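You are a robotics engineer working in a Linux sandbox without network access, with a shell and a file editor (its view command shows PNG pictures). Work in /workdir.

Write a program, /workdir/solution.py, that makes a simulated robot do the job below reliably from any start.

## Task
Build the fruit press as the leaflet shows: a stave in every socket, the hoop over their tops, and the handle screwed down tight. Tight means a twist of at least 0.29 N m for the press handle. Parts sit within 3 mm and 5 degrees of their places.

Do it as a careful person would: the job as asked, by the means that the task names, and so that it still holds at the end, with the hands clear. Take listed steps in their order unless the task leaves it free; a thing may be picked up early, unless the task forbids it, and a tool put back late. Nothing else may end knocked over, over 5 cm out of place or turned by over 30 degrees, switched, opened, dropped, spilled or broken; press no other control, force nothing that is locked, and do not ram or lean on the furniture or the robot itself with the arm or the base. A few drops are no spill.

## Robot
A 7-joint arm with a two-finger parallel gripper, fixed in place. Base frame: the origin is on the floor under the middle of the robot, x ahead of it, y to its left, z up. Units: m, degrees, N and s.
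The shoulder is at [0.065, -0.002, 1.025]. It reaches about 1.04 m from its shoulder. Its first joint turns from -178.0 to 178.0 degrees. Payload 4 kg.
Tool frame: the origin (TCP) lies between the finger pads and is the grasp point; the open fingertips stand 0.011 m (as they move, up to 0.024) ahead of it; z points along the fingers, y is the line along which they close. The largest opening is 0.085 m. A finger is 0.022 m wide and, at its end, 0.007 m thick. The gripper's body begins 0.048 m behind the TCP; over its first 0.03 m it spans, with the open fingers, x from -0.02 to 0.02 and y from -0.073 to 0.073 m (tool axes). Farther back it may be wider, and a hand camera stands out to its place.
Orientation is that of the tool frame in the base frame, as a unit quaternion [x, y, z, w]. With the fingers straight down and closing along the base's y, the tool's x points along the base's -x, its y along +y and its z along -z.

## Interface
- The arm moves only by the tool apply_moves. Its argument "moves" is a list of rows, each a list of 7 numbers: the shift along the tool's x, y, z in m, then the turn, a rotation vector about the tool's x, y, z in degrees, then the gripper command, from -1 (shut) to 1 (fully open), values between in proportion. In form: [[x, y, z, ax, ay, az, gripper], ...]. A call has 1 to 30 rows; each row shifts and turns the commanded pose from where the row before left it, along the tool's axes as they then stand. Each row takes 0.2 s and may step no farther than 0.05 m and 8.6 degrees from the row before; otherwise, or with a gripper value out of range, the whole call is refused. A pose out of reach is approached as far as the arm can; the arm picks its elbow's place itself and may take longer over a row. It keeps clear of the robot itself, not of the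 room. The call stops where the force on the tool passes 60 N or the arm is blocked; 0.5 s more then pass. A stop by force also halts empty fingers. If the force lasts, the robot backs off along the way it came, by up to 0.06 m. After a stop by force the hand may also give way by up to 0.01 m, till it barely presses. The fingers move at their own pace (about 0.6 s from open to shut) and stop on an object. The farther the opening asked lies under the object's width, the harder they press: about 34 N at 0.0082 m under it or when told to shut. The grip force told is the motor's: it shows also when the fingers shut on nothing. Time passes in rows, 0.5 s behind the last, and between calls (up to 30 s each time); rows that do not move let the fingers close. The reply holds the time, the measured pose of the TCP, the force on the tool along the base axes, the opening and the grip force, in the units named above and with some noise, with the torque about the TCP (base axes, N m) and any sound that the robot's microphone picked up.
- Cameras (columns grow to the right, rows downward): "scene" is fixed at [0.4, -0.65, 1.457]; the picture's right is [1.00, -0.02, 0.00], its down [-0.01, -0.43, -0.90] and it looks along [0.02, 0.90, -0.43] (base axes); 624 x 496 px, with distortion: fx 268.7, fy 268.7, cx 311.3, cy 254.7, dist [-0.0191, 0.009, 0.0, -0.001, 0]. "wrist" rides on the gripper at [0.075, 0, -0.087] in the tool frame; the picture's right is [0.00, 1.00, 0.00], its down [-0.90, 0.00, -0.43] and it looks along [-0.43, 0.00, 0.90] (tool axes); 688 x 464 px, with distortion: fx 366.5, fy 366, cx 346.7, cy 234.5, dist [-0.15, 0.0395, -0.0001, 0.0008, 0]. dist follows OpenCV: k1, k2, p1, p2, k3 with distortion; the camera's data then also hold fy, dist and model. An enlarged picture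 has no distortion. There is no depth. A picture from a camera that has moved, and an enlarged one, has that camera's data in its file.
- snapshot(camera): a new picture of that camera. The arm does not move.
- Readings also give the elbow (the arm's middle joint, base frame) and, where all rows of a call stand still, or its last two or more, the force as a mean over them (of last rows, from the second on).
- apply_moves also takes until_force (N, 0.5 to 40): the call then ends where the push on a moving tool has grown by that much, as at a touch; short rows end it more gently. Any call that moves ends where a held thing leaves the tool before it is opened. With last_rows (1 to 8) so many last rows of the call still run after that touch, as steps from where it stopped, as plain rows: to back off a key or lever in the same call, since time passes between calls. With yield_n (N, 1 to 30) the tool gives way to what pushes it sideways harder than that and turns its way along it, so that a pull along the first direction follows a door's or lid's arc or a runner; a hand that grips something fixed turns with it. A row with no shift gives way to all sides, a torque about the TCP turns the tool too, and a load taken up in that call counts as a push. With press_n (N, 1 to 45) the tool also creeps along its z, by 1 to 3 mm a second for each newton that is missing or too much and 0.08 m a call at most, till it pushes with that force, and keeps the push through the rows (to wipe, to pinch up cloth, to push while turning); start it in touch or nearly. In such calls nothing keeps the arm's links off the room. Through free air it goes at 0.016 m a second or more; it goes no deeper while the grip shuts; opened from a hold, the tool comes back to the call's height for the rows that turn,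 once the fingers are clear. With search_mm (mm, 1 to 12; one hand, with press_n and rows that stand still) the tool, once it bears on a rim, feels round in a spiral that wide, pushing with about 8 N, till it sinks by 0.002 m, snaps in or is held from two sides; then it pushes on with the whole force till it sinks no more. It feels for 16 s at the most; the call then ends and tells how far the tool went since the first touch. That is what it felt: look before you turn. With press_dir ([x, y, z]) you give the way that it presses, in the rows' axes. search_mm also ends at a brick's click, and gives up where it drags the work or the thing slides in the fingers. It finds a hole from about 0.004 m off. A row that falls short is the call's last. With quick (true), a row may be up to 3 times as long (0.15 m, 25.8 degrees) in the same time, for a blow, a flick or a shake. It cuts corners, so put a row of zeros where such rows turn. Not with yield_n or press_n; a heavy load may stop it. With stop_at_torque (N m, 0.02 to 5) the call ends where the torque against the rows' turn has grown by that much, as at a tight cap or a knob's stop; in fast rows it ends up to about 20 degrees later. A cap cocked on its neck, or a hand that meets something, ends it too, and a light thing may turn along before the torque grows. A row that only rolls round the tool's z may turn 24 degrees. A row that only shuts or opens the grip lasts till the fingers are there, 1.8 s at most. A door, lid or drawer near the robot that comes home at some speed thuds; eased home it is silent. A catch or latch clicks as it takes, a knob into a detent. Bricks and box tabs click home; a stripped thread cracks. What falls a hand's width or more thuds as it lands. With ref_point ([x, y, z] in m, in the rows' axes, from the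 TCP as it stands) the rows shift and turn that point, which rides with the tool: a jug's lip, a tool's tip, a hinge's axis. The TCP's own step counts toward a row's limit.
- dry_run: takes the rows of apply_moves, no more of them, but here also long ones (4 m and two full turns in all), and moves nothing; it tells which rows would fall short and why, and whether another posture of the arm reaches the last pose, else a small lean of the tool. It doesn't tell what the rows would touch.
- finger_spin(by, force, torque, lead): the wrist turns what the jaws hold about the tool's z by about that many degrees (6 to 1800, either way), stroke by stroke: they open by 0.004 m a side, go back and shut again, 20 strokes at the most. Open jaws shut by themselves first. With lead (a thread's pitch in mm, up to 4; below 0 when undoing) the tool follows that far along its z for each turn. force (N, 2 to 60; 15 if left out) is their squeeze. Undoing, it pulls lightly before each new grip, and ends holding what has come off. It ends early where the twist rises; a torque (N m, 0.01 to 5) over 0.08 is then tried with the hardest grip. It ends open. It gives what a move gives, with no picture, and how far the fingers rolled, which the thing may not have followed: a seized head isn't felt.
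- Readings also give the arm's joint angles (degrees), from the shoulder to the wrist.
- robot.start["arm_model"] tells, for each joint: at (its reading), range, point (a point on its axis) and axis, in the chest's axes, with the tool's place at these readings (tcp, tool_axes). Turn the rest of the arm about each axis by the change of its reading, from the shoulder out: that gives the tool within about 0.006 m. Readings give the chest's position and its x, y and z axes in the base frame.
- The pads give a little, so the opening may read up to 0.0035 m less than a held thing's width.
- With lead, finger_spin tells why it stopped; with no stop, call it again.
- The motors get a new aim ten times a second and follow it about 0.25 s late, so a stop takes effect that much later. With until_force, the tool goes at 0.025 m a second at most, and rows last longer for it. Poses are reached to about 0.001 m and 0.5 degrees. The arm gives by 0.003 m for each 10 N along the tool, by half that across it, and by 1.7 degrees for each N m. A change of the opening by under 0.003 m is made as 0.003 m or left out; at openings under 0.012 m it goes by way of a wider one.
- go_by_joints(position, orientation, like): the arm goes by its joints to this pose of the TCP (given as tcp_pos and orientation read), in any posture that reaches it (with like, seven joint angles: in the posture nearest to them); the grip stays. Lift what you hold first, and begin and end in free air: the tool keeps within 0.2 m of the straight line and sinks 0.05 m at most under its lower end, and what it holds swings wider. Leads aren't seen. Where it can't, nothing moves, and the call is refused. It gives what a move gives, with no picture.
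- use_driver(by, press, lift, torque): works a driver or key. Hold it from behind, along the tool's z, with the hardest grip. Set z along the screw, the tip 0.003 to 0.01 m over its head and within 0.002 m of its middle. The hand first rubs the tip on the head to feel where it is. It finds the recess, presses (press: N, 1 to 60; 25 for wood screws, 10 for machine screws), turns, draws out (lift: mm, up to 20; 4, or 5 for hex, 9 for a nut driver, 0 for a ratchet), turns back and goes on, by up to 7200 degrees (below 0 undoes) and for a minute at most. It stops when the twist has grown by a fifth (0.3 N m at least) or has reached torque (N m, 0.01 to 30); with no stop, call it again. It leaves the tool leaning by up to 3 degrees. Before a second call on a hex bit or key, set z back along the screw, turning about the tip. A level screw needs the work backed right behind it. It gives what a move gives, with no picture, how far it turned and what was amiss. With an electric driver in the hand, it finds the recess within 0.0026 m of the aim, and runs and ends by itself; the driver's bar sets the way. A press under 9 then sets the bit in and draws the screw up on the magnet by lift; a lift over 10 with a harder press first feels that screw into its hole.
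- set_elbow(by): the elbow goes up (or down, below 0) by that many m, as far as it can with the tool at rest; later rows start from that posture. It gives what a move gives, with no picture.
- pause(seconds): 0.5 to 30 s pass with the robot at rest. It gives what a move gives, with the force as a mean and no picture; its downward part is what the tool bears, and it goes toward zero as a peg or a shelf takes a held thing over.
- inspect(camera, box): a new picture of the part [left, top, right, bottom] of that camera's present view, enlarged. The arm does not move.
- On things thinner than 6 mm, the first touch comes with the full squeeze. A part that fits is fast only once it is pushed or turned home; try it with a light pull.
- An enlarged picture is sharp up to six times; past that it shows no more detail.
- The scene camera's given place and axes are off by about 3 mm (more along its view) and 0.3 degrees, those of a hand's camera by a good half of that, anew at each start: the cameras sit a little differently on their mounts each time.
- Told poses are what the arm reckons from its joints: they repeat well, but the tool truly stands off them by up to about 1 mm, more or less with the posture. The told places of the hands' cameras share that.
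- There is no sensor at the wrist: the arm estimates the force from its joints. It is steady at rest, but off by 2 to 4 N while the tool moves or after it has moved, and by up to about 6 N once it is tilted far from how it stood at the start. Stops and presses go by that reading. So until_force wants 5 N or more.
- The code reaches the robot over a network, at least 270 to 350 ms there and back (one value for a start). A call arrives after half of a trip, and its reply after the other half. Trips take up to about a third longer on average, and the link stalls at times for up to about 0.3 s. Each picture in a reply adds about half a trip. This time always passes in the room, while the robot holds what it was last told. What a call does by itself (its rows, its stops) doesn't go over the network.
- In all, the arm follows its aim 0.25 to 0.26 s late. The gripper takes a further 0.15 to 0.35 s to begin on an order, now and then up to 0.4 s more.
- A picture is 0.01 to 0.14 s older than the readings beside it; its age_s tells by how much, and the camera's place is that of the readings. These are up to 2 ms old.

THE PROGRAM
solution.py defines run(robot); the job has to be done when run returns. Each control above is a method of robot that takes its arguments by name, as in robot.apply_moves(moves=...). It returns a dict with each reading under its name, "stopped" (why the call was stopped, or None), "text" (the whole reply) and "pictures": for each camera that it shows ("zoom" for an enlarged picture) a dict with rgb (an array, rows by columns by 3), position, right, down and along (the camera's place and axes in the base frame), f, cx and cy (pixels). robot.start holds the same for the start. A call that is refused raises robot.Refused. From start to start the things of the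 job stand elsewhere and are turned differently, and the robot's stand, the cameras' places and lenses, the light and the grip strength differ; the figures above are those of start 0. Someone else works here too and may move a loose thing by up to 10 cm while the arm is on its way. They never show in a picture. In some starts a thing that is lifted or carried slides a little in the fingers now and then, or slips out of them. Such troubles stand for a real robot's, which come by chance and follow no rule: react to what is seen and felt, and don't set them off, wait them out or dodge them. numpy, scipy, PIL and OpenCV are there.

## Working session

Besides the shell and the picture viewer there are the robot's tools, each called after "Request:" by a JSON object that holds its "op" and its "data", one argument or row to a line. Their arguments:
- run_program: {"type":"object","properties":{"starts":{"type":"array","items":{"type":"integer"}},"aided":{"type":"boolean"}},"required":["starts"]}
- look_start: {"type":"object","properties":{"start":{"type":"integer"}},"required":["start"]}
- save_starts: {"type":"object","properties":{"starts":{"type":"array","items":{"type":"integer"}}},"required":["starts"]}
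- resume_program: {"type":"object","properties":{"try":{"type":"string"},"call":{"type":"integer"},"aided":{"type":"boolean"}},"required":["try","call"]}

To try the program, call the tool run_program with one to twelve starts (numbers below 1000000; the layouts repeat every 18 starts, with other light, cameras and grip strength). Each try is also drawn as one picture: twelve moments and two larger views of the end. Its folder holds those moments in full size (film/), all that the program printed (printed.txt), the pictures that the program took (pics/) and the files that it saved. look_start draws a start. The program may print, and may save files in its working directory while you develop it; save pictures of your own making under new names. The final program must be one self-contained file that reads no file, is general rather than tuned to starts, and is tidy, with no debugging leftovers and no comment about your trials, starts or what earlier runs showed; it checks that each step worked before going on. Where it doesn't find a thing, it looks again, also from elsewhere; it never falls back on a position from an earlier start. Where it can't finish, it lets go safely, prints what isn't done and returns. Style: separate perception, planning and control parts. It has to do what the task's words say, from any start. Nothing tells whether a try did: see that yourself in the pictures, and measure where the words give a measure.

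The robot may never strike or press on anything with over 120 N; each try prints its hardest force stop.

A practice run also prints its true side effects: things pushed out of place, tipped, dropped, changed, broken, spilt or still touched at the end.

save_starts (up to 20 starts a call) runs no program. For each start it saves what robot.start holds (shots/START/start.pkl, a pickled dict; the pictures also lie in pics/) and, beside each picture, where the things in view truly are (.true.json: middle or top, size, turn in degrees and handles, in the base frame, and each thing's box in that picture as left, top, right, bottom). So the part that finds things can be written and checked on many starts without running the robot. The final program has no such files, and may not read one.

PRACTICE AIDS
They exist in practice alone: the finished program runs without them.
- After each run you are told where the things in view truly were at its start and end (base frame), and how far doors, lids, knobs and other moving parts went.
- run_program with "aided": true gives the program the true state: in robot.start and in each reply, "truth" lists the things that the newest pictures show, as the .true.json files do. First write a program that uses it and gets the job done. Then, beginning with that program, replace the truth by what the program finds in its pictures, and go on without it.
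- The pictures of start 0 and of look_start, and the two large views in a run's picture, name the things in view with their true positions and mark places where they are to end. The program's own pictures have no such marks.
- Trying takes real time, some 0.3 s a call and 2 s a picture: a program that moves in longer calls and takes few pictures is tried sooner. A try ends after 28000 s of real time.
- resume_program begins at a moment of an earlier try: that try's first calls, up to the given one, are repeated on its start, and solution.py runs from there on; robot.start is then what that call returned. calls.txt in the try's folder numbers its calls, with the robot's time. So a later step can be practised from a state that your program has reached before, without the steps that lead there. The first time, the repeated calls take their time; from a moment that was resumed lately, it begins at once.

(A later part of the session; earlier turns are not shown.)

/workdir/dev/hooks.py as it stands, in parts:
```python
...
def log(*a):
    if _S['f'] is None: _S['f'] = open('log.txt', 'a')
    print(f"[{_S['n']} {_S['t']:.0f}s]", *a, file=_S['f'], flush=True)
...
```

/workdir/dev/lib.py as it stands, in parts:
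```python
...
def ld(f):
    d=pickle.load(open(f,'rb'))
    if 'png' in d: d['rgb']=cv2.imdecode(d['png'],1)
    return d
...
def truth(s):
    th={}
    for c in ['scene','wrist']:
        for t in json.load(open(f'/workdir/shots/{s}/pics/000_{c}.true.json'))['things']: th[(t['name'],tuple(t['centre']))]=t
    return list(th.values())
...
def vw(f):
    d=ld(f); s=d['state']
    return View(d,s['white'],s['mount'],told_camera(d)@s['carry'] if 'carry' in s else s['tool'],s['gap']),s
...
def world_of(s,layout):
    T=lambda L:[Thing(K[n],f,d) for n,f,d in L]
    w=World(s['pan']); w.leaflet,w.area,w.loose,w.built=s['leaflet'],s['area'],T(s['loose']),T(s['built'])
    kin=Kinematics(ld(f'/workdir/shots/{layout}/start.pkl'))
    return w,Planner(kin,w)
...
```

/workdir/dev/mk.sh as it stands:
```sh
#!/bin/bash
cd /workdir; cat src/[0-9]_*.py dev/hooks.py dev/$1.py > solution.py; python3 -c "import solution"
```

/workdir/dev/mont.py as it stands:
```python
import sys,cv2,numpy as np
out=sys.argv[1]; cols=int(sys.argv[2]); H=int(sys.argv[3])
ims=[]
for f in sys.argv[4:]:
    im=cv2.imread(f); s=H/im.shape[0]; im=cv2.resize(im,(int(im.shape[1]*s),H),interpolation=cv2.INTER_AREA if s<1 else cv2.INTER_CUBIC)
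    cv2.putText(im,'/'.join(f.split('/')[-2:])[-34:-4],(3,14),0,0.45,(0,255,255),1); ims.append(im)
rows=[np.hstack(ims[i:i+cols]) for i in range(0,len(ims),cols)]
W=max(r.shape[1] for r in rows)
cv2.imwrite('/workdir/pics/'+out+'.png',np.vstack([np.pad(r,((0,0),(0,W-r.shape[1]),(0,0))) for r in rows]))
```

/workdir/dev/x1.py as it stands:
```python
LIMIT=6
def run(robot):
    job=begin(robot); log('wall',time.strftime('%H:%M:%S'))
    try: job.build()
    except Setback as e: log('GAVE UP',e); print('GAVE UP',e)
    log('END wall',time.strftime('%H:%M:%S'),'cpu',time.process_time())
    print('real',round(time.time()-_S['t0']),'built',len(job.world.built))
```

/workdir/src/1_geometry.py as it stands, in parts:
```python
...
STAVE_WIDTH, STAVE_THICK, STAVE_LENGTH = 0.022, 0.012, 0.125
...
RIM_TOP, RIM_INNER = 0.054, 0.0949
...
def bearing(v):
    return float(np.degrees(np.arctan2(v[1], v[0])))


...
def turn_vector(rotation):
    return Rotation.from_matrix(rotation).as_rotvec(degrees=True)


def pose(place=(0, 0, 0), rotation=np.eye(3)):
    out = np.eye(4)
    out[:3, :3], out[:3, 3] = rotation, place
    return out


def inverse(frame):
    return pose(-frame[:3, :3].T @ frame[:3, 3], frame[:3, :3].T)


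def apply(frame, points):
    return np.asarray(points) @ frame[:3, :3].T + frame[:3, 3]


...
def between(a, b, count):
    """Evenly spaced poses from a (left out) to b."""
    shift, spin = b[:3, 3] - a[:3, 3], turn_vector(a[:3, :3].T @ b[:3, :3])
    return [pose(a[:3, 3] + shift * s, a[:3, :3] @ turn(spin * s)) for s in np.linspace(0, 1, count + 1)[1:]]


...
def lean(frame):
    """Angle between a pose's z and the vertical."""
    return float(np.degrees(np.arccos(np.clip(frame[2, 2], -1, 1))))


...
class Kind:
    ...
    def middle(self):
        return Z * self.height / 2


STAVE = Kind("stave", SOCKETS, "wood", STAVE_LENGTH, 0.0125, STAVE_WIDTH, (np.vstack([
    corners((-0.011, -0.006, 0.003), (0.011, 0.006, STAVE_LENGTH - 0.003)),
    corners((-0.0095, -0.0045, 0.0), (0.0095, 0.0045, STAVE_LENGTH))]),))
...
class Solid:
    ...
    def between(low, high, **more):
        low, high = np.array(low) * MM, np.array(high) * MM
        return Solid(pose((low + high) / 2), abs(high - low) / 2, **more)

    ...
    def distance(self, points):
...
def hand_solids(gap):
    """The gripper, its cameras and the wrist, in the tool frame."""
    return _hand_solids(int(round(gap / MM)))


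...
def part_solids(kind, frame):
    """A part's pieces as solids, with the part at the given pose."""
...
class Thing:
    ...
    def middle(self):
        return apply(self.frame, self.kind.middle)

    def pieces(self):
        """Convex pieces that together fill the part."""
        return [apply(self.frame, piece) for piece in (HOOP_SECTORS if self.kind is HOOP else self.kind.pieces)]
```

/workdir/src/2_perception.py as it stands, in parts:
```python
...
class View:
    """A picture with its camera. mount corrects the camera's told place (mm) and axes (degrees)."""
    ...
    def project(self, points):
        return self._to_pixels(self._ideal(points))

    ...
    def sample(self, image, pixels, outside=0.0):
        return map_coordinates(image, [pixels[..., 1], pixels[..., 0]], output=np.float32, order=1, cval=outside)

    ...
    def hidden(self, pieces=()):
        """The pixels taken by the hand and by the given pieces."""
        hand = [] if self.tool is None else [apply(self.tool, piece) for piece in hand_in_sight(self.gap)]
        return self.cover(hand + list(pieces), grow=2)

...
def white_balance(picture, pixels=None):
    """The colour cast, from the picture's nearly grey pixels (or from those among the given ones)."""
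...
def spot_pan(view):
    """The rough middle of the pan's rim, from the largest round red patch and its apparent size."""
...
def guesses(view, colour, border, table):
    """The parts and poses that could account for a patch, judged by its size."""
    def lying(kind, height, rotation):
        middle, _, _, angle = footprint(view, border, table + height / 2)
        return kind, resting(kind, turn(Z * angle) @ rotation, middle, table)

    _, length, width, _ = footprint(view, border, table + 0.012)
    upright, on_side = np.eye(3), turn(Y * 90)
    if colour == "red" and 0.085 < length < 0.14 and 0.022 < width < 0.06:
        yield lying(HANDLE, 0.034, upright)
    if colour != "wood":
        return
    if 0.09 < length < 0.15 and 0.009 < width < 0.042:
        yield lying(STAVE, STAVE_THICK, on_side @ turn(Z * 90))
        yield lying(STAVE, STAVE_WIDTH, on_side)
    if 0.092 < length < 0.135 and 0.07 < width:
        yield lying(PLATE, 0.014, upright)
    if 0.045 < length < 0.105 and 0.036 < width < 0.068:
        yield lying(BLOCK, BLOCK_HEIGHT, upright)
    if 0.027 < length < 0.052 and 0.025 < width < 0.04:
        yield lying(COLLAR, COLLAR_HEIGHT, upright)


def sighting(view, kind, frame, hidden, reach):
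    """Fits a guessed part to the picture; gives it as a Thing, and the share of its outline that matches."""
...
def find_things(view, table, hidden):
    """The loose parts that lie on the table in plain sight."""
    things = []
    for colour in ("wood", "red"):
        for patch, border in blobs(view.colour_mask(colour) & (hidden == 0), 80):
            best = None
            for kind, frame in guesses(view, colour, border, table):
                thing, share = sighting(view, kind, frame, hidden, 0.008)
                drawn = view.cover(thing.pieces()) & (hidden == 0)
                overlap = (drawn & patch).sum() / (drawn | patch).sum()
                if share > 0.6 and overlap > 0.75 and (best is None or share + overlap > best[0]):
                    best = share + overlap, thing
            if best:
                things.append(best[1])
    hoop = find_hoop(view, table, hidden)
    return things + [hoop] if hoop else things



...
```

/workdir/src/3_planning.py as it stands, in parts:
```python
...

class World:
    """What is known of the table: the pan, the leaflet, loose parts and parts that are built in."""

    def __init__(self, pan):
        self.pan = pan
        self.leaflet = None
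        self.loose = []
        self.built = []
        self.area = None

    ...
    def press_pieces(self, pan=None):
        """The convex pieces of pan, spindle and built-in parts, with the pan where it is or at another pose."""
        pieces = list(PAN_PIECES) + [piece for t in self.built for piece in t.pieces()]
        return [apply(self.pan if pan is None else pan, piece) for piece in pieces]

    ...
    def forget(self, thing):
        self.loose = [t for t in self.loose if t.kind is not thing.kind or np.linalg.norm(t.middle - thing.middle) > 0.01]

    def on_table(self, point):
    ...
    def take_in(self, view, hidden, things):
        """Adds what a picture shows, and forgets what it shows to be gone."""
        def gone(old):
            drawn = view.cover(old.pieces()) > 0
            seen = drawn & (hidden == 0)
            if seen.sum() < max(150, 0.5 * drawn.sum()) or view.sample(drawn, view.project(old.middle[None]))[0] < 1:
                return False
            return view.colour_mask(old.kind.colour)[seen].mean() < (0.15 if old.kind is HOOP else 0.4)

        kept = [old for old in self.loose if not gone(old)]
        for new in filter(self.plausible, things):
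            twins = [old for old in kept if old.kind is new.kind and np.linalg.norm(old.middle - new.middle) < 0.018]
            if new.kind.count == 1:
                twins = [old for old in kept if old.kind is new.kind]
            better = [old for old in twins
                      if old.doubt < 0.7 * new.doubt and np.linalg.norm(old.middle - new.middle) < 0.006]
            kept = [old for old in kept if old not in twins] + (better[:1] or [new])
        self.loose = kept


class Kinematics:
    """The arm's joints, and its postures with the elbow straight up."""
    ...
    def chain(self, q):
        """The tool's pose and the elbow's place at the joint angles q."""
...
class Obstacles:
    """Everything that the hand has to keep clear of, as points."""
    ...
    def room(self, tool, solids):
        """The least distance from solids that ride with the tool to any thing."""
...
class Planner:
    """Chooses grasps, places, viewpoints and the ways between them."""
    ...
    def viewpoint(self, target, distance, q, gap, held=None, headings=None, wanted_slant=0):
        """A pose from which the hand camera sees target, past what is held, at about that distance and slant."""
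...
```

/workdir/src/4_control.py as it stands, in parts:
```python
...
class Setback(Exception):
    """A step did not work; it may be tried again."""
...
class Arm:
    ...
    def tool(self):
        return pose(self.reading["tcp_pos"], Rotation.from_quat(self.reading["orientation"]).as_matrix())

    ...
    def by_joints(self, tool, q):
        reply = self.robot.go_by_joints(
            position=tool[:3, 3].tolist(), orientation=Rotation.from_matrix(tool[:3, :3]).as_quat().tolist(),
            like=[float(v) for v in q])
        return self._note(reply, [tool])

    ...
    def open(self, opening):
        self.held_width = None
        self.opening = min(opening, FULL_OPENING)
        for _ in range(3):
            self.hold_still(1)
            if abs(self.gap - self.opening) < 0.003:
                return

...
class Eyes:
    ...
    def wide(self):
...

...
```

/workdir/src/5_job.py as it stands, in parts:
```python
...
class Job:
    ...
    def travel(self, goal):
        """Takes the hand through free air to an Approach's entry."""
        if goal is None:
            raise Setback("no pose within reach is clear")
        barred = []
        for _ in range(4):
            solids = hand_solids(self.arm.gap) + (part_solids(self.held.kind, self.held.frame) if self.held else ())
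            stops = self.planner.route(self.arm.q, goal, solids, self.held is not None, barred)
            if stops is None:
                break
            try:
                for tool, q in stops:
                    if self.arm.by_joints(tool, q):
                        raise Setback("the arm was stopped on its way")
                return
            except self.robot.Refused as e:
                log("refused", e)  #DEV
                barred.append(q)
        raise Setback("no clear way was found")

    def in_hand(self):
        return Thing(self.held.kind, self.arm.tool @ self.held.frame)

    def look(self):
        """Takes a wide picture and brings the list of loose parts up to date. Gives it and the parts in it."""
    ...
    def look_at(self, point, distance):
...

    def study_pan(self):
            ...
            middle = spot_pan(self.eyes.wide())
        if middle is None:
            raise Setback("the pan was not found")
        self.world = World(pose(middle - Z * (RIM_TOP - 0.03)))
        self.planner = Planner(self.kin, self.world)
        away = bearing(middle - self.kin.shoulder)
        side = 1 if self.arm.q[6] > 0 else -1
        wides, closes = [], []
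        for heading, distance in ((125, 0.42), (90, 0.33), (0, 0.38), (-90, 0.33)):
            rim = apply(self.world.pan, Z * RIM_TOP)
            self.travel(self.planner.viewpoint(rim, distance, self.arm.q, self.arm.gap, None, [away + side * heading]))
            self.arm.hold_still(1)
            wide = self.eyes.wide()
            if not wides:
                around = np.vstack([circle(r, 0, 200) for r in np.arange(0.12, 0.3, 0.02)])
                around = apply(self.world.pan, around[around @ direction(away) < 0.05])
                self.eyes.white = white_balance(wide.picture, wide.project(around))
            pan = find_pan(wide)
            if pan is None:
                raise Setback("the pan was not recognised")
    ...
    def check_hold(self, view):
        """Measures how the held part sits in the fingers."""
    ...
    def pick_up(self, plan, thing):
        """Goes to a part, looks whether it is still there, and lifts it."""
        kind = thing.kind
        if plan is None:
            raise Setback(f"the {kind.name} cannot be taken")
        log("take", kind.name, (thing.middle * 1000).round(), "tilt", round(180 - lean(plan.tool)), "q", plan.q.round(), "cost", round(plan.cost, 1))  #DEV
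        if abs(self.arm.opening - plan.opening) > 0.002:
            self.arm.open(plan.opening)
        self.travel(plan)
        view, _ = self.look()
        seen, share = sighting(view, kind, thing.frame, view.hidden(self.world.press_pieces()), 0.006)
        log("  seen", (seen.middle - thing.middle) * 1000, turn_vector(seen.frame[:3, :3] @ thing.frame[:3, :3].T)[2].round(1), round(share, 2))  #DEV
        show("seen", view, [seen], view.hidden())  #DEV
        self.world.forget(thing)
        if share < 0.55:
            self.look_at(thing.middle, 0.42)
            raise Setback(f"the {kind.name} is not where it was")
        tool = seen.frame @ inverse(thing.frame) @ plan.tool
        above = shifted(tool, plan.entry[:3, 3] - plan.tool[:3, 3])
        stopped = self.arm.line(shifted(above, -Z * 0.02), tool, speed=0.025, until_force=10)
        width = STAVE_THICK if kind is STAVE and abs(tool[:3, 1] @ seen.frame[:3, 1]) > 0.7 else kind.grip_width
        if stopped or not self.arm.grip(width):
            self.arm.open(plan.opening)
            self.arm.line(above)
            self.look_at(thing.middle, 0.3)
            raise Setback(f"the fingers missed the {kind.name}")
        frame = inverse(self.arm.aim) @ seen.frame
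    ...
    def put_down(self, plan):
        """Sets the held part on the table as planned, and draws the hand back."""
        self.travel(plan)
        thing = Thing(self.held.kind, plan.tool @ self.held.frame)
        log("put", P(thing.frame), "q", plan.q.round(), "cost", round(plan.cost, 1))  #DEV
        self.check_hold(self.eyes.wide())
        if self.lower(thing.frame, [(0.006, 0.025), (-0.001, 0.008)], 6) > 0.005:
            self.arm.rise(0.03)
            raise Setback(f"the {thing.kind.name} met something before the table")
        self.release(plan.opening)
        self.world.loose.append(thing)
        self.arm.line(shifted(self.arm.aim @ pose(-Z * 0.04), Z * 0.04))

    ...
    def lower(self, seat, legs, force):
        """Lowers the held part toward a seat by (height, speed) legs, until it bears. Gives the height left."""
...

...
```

```bash
cd /workdir; cat > dev/t.py <<'EOF'
exec(open('/workdir/dev/lib.py').read())
import re
kin=Kinematics(ld('shots/2/start.pkl'))
def feat(a,b):
    a,b=np.array(a,float),np.array(b,float)
    T=[kin.chain(a+(b-a)*u)[0] for u in np.linspace(0,1,21)]
    up=T[0][:3,:3].T@Z
    tilt=[np.degrees(np.arccos(np.clip((t[:3,:3]@up)[2],-1,1))) for t in T]
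    zz=[np.degrees(np.arccos(np.clip(t[:3,2]@T[0][:3,2],-1,1))) for t in T]
    ang=[np.linalg.norm(turn_vector(T[0][:3,:3].T@t[:3,:3])) for t in T]
    sl=[T[0]]+between(T[0],T[-1],20)
    dv=[np.linalg.norm(turn_vector(s[:3,:3].T@t[:3,:3])) for s,t in zip(sl,T)]
    dp=[np.linalg.norm((s-t)[:3,3]) for s,t in zip(sl,T)]
    return np.array([tilt[-1],max(tilt),zz[-1],max(zz),ang[-1],max(dv),max(dp)*1000,abs(b-a).max()])
rows=[]
for f in glob.glob('runs/0*/trace.txt'):
    prev=None
    for l in open(f):
        m=re.findall(r'\[[^\[\]]*\]',l.split('->')[1])
        if not m: continue
        q=eval(m[-1]); t=float(l.split()[1]); gf=float(l.split('->')[1].split(m[-1])[0].split()[-1])
        if 'go_by_joints' in l and prev and gf>15: rows.append(np.r_[feat(prev[0],q),t-prev[1]])
        prev=q,t
rows=np.array(rows); print('tilt end,max; z end,max; angle; dev rot; dev pos; dq; time')
print(rows[np.argsort(-rows[:,1])][:22])
print('refused')
print(feat([59.8,22.5,-4.5,95.9,-136.5,-34.9,114.8],[1,47.23,0,96.09,-84.09,41.34,-50.85]))
print(feat([35.5,12.5,1.9,110.8,41.2,25.7,-60],[53.6,39.88,0,118.48,53.35,61.03,22.74]))
print(feat([37.8,44.8,1.3,108,-80.8,-25.3,44],[40.8,28.02,0,85.92,-8.89,56.65,27.79]))
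print(rows.max(0))
EOF
python3 dev/t.py
```

```text
tilt end,max; z end,max; angle; dev rot; dev pos; dq; time
[[ 66.55  66.55  14.11  14.11  99.75   2.91   1.18  93.1    5.6 ]
 [ 64.16  64.16  41.19  41.19  73.07   4.36  16.76  48.6    4.4 ]
 [ 63.41  63.41  14.03  14.03  80.27   2.07   3.37  68.8    4.7 ]
 [ 63.41  63.41   6.41   6.41  94.32   1.63   1.08 102.1    6.5 ]
 [ 63.17  63.17  11.19  11.19  87.44   1.37   3.93  67.7    4.8 ]
 [ 62.74  62.74  41.2   41.2   70.18   5.37  15.85  58.2    4.4 ]
 [ 62.73  62.73  11.91  11.91  85.37   1.41   4.37  66.3    4.8 ]
 [ 61.76  61.76  25.5   25.5   69.74   4.06  14.91  39.9    3.8 ]
 [ 61.5   61.5   25.57  25.57  69.47   4.07  14.87  39.7    3.8 ]
 [ 60.28  60.28  14.53  14.53  79.34   1.38   7.35  48.3    4.1 ]
 [ 58.74  58.74  21.35  21.35  77.02   0.77  12.76  40.2    3.8 ]
 [ 57.45  57.45  22.93  22.93  75.23   0.67  14.08  37.1    3.4 ]
 [ 57.05  57.05   6.52   6.52  94.07   1.12   2.45  82.4    6.8 ]
 [ 55.52  55.52  14.59  14.59  80.01   2.94   3.32  84.4    5.7 ]
 [ 55.41  55.41  16.03  16.03  79.3    2.05   3.93  67.2    4.9 ]
 [ 55.4   55.4   10.13  10.13  88.2    1.66   2.1   79.9    5.5 ]
 [ 55.36  55.36  42.84  42.84  55.41   7.19  17.44  61.3    4.1 ]
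 [ 55.1   55.1   10.45  10.45  86.27   1.82   1.78  80.9    5.7 ]
 [ 54.44  54.44  42.01  42.01  56.46   6.34  16.67  55.7    4.1 ]
 [ 54.3   54.3   25.49  25.49  66.57   8.85  44.27  97.8    7.  ]
 [ 54.15  54.15  25.49  25.49  66.51   8.87  44.16  97.5    7.2 ]
 [ 53.94  53.94  13.14  13.14 100.14   2.74   1.27  94.5    6.  ]]
refused
[ 90.    90.    24.09  24.09 158.03  18.81 115.13 165.65]
[ 90.07  90.07  46.65  46.65 134.49   5.96  49.35  82.74]
[ 28.28  28.28  40.29  43.12  75.92  20.15 142.87  81.95]
[ 66.55  66.55  47.7   47.7  105.71  16.51  93.2  102.1    7.6 ]
```

```bash
cd /workdir; cat > dev/t.py <<'EOF'
exec(open('/workdir/dev/lib.py').read())
for s in range(18):
    st=ld(f'shots/{s}/start.pkl'); kin=Kinematics(st); pic=st['pictures']['scene']
    m=spot_pan(View(pic,white_balance(pic))); w=World(pose(m-Z*(RIM_TOP-0.03))); pl=Planner(kin,w)
    tr=[t for t in truth(s) if 'pan' in t['name']][0]
    q=np.array(st['joint angles']); away=bearing(m-kin.shoulder); side=1 if q[6]>0 else -1
    out=[]
    for h,d in ((125,.42),(90,.33),(0,.38),(-90,.33)):
        p=pl.viewpoint(apply(w.pan,Z*RIM_TOP),d,q,0.085,None,[away+side*h])
        out.append(None if p is None else (round(p.cost,1),round(180-lean(p.tool)),p.tool[2,3].round(2).item()))
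        if p: q=p.q
    print(s,m,np.array(tr['centre']),out)
# phantom
for s,pt in ((2,(0.64,0.32)),(1,(0.458,0.499))):
  for n in (19,21,23,25,27,30,32):
    try: v,st=vw(f'runs/017_start{s}/{n:04d}.pkl')
    except Exception: continue
    w,pl=world_of(st,s); hid=v.hidden(w.press_pieces()); th=find_things(v,w.table,hid)
    print(s,n,[((t.middle*1000).round(),round(t.doubt,2)) for t in th if np.linalg.norm(t.middle[:2]-pt)<0.03])
EOF
python3 dev/t.py; ls runs/017_start1/*look* runs/017_start2/*look*
```

```text
0 [0.61 0.36 0.76] [0.61 0.33 0.84] [None, (1.4, 7, 1.02), (0.6, 7, 1.07), (0.9, 7, 1.02)]
1 [0.53 0.36 0.76] [0.53 0.32 0.84] [(1.5, 7, 1.05), (0.2, 17, 1.02), (0.6, 17, 1.07), (0.6, 17, 1.02)]
2 [0.6  0.02 0.77] [0.58 0.01 0.84] [(1.6, 7, 1.12), (0.3, 17, 1.03), (0.6, 17, 1.08), (0.6, 17, 1.03)]
3 [0.65 0.01 0.77] [0.63 0.01 0.84] [(1.4, 7, 1.06), (0.2, 17, 1.03), (0.6, 17, 1.08), (0.6, 17, 1.03)]
4 [0.65 0.01 0.76] [0.61 0.02 0.84] [(1.4, 7, 1.05), (0.2, 17, 1.01), (0.6, 17, 1.06), (0.6, 17, 1.01)]
5 [ 0.63 -0.2   0.79] [ 0.63 -0.2   0.84] [(1.9, 7, 1.07), (0.2, 17, 1.04), (0.6, 7, 1.09), (0.4, 17, 1.04)]
6 [0.65 0.14 0.79] [0.64 0.14 0.84] [(2.1, 7, 1.01), (0.2, 17, 1.04), (0.6, 7, 1.1), (0.4, 17, 1.04)]
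7 [ 0.65 -0.06  0.77] [ 0.64 -0.05  0.84] [(1.5, 7, 1.06), (0.2, 17, 1.03), (0.6, 7, 1.08), (0.5, 17, 1.03)]
8 [0.67 0.16 0.77] [0.66 0.16 0.84] [(2.3, 7, 0.99), (0.2, 17, 1.02), (0.6, 7, 1.08), (0.5, 17, 1.02)]
9 [0.51 0.32 0.77] [0.49 0.32 0.84] [(1.3, 7, 1.12), (0.3, 17, 1.03), (0.6, 17, 1.08), (0.6, 17, 1.03)]
10 [0.58 0.04 0.77] [0.57 0.04 0.84] [(0.8, 7, 1.12), (0.3, 17, 1.03), (0.6, 17, 1.08), (0.6, 17, 1.03)]
11 [0.43 0.49 0.78] [0.42 0.49 0.84] [(1.9, 7, 1.01), (0.2, 17, 1.04), (0.6, 7, 1.09), (0.4, 17, 1.04)]
12 [0.52 0.46 0.79] [0.51 0.44 0.84] [None, (1.6, 7, 1.0), (0.6, 17, 1.1), (1.4, 7, 1.0)]
13 [ 0.67 -0.01  0.78] [ 0.66 -0.    0.84] [(2.1, 7, 1.0), (0.2, 17, 1.03), (0.6, 7, 1.09), (0.4, 17, 1.03)]
14 [ 0.33 -0.5   0.79] [ 0.32 -0.49  0.84] [(1.4, 7, 1.07), (0.2, 17, 1.04), (0.6, 17, 1.09), (0.6, 17, 1.04)]
15 [0.42 0.42 0.8 ] [0.41 0.41 0.84] [(1.5, 7, 1.08), (0.2, 17, 1.05), (0.6, 17, 1.1), (0.6, 17, 1.05)]
16 [0.67 0.02 0.77] [0.64 0.02 0.84] [(1.6, 7, 1.05), (0.2, 17, 1.02), (0.6, 7, 1.08), (0.4, 17, 1.02)]
17 [ 0.62 -0.04  0.77] [ 0.61 -0.05  0.84] [(0.8, 7, 1.12), (0.3, 17, 1.03), (0.6, 17, 1.08), (0.6, 17, 1.03)]
2 19 [(array([651., 326., 744.]), 0.49)]
2 21 [(array([652., 325., 744.]), 0.62)]
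2 23 [(array([633., 320., 749.]), 1.15)]
2 25 []
2 27 []
2 30 []
1 19 [(array([458., 499., 747.]), 0.56)]
1 21 [(array([458., 499., 747.]), 0.64)]
1 23 []
1 25 []
1 27 []
1 30 []
1 32 [(array([461., 498., 752.]), 0.75)]
runs/017_start1/0019_look.jpg
runs/017_start1/0021_look.jpg
runs/017_start1/0023_look.jpg
runs/017_start1/0025_look.jpg
runs/017_start1/0027_look.jpg
runs/017_start1/0030_look.jpg
runs/017_start1/0032_look.jpg
runs/017_start1/0034_look.jpg
runs/017_start1/0041_look.jpg
runs/017_start1/0044_look.jpg
runs/017_start1/0063_look.jpg
runs/017_start1/0076_look.jpg
runs/017_start1/0089_look.jpg
runs/017_start1/0102_look.jpg
runs/017_start1/0104_look.jpg
runs/017_start1/0107_look.jpg
runs/017_start2/0019_look.jpg
runs/017_start2/0021_look.jpg
runs/017_start2/0023_look.jpg
runs/017_start2/0025_look.jpg
runs/017_start2/0027_look.jpg
runs/017_start2/0030_look.jpg
runs/017_start2/0050_look.jpg
runs/017_start2/0064_look.jpg
runs/017_start2/0078_look.jpg
runs/017_start2/0091_look.jpg
```

```bash
cd /workdir/runs; python3 ../dev/mont.py m 3 420 017_start2/0023_look.jpg 017_start1/0032_look.jpg 017_start1/0041_look.jpg 017_start1/0030_look.jpg 017_start1/0102_look.jpg 017_start2/0019_look.jpg
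```

```text
(no output)
```

View /workdir/pics/m.png

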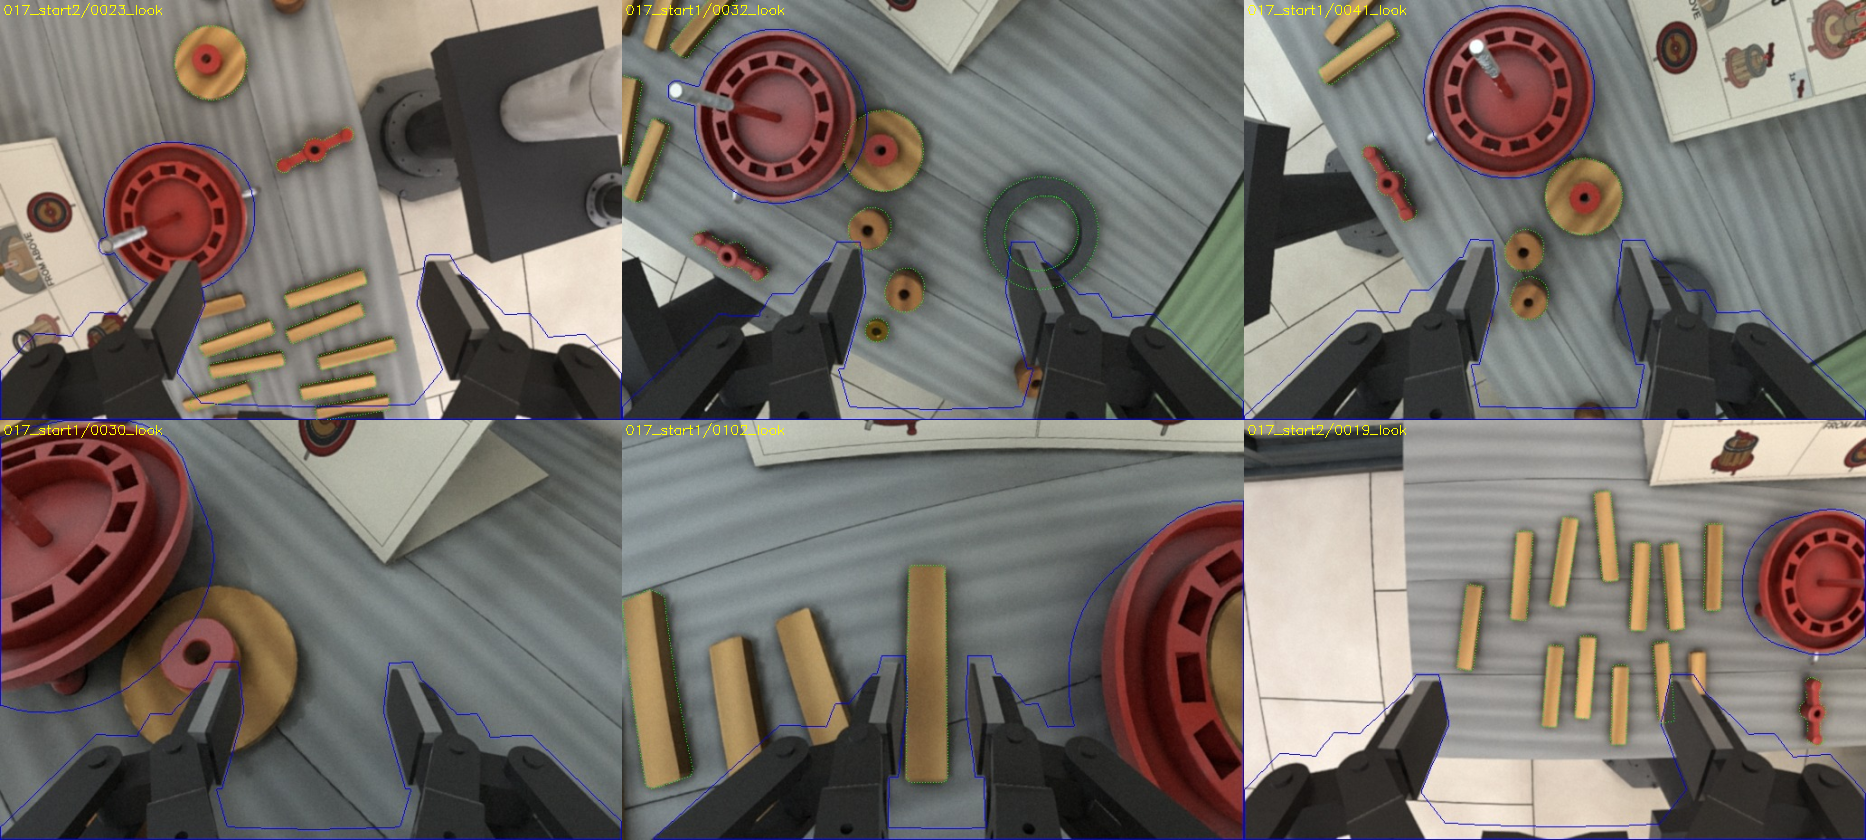

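```bash
cd /workdir; python3 - <<'EOF'
def sub(p,old,new):
    s=open(p).read(); assert s.count(old)==1,(p,old,s.count(old)); open(p,'w').write(s.replace(old,new))
P,L,C,J=[f'src/{n}.py' for n in ('2_perception','3_planning','4_control','5_job')]
sub(P,'''                overlap = (drawn & patch).sum() / (drawn | patch).sum()
                if share > 0.6 and overlap > 0.75 and (best is None or share + overlap > best[0]):
                    best = share + overlap, thing
            if best:
                things.append(best[1])
''','''                overlap = (drawn & patch).sum() / (drawn | patch).sum()
                if share > 0.6 and overlap > 0.75 and (best is None or share + overlap > best[0] + 0.12):
                    best = share + overlap, thing
            if best:
                cut_off = view.sample(hidden, view.project(np.vstack(best[1].pieces())), outside=1.0).mean()
                best[1].doubt *= 1 + 4 * cut_off
                things.append(best[1])
''')
sub(P,'''could account for a patch, judged by its size."""''','''could account for a patch, judged by its size; the likelier ones first."""''')
sub(L,'''        self.loose = [t for t in self.loose if t.kind is not thing.kind or np.linalg.norm(t.middle - thing.middle) > 0.01]
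''','''        self.loose = [t for t in self.loose if not same_part(t, thing)]
''')
sub(L,'''            twins = [old for old in kept if old.kind is new.kind and np.linalg.norm(old.middle - new.middle) < 0.018]
            if new.kind.count == 1:
                twins = [old for old in kept if old.kind is new.kind]
            better = [old for old in twins
                      if old.doubt < 0.7 * new.doubt and np.linalg.norm(old.middle - new.middle) < 0.006]
''','''            twins = [old for old in kept if same_part(old, new) or (old.kind is new.kind and new.kind.count == 1)]
            better = [old for old in twins if old.doubt < 0.7 * new.doubt and same_part(old, new)]
''')
sub(L,'''class World:
''','''def same_part(a, b):
    """Whether two sightings are of one kind and take up the same room."""
    if a.kind is not b.kind:
        return False
    core = np.outer(np.linspace(0.05, 0.95, 10), Z * STAVE_LENGTH) if a.kind is STAVE else [a.kind.middle]
    return part_solids(b.kind, b.frame)[0].distance(apply(a.frame, core)).min() < 0.002


class World:
''')
sub(J,'''                for tool, q in stops:
                    if self.arm.by_joints(tool, q):
                        raise Setback("the arm was stopped on its way")
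                return
''','''                for tool, q in stops:
                    self.swing(tool, q)
                return
''')
sub(J,'''    def in_hand(self):
''','''    def swing(self, tool, q, splits=3):
        """One straight move of the joints; one that the robot refuses is made in halves."""
        try:
            if self.arm.by_joints(tool, q):
                raise Setback("the arm was stopped on its way")
        except self.robot.Refused:
            log("  split", self.arm.q, q)  #DEV
            if not splits:
                raise
            halfway = (self.arm.q + q) / 2
            self.swing(self.kin.chain(halfway)[0], halfway, splits - 1)
            self.swing(tool, q, splits - 1)

    def in_hand(self):
''')
sub(J,'''        for heading, distance in ((125, 0.42), (90, 0.33), (0, 0.38), (-90, 0.33)):
            rim = apply(self.world.pan, Z * RIM_TOP)
            self.travel(self.planner.viewpoint(rim, distance, self.arm.q, self.arm.gap, None, [away + side * heading]))
''','''        for headings, distance in (((125, 105, 45), 0.42), ((90, 70), 0.33), ((0,), 0.38), ((-90, -70, -45), 0.33)):
            rim = apply(self.world.pan, Z * RIM_TOP)
            plans = (self.planner.viewpoint(rim, distance, self.arm.q, self.arm.gap, None, [away + side * heading])
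                     for heading in headings)
            self.travel(next(filter(None, plans), None))
''')
sub(J,'''        view, _ = self.look()
        seen, share = sighting(view, kind, thing.frame, view.hidden(self.world.press_pieces()), 0.006)
''','''        view, things = self.look()
        hidden = view.hidden(self.world.press_pieces())
        seen, share = sighting(view, kind, thing.frame, hidden, 0.006)
''')
sub(J,'''        if share < 0.55:
            self.look_at(thing.middle, 0.42)
            raise Setback(f"the {kind.name} is not where it was")
        tool = seen.frame @ inverse(thing.frame) @ plan.tool
''','''        rivals = [sighting(view, kind, t.frame, hidden, 0.002)[1] for t in things
                  if same_part(t, seen) and np.linalg.norm(t.middle - seen.middle) > 0.004]
        tool = seen.frame @ inverse(thing.frame) @ plan.tool
        if share < max([0.55] + rivals) or Obstacles(self.world).room(tool, hand_solids(plan.opening)) < 0:
            log("  rivals", rivals, Obstacles(self.world).room(tool, hand_solids(plan.opening)))  #DEV
            self.look_at(thing.middle, 0.42)
            raise Setback(f"the {kind.name} does not lie as it did")
''')
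sub(J,'''        self.check_hold(self.eyes.wide())
        if self.lower(''','''        self.check_hold(self.look()[0])
        if self.lower(''')
EOF
sed -i 's/^LIMIT=6/LIMIT=99/' dev/x1.py; python3 - <<'EOF'
s=open('/workdir/dev/x1.py').read()
s=s.replace("    except Setback as e: log('GAVE UP',e); print('GAVE UP',e)\n","    except Exception as e:\n        import traceback; log('GAVE UP',traceback.format_exc()); print('GAVE UP',repr(e))\n")
open('/workdir/dev/x1.py','w').write(s)
EOF
cat > dev/sub.py <<'EOF'
def sub(p,old,new):
    s=open(p).read(); assert s.count(old)==1,(p,old,s.count(old)); open(p,'w').write(s.replace(old,new))
def swap(p,first,after,new):
    s=open(p).read(); i=s.index(first); j=s.index(after,i+1) if after else len(s); open(p,'w').write(s[:i]+new+s[j:])
G,P,L,C,J=[f'/workdir/src/{n}.py' for n in ('1_geometry','2_perception','3_planning','4_control','5_job')]
EOF
dev/mk.sh x1; df -h /workdir | tail -1; du -sh runs
```

```text
/dev/vda        252G  1.9G   80G   3% /
450M	runs
```

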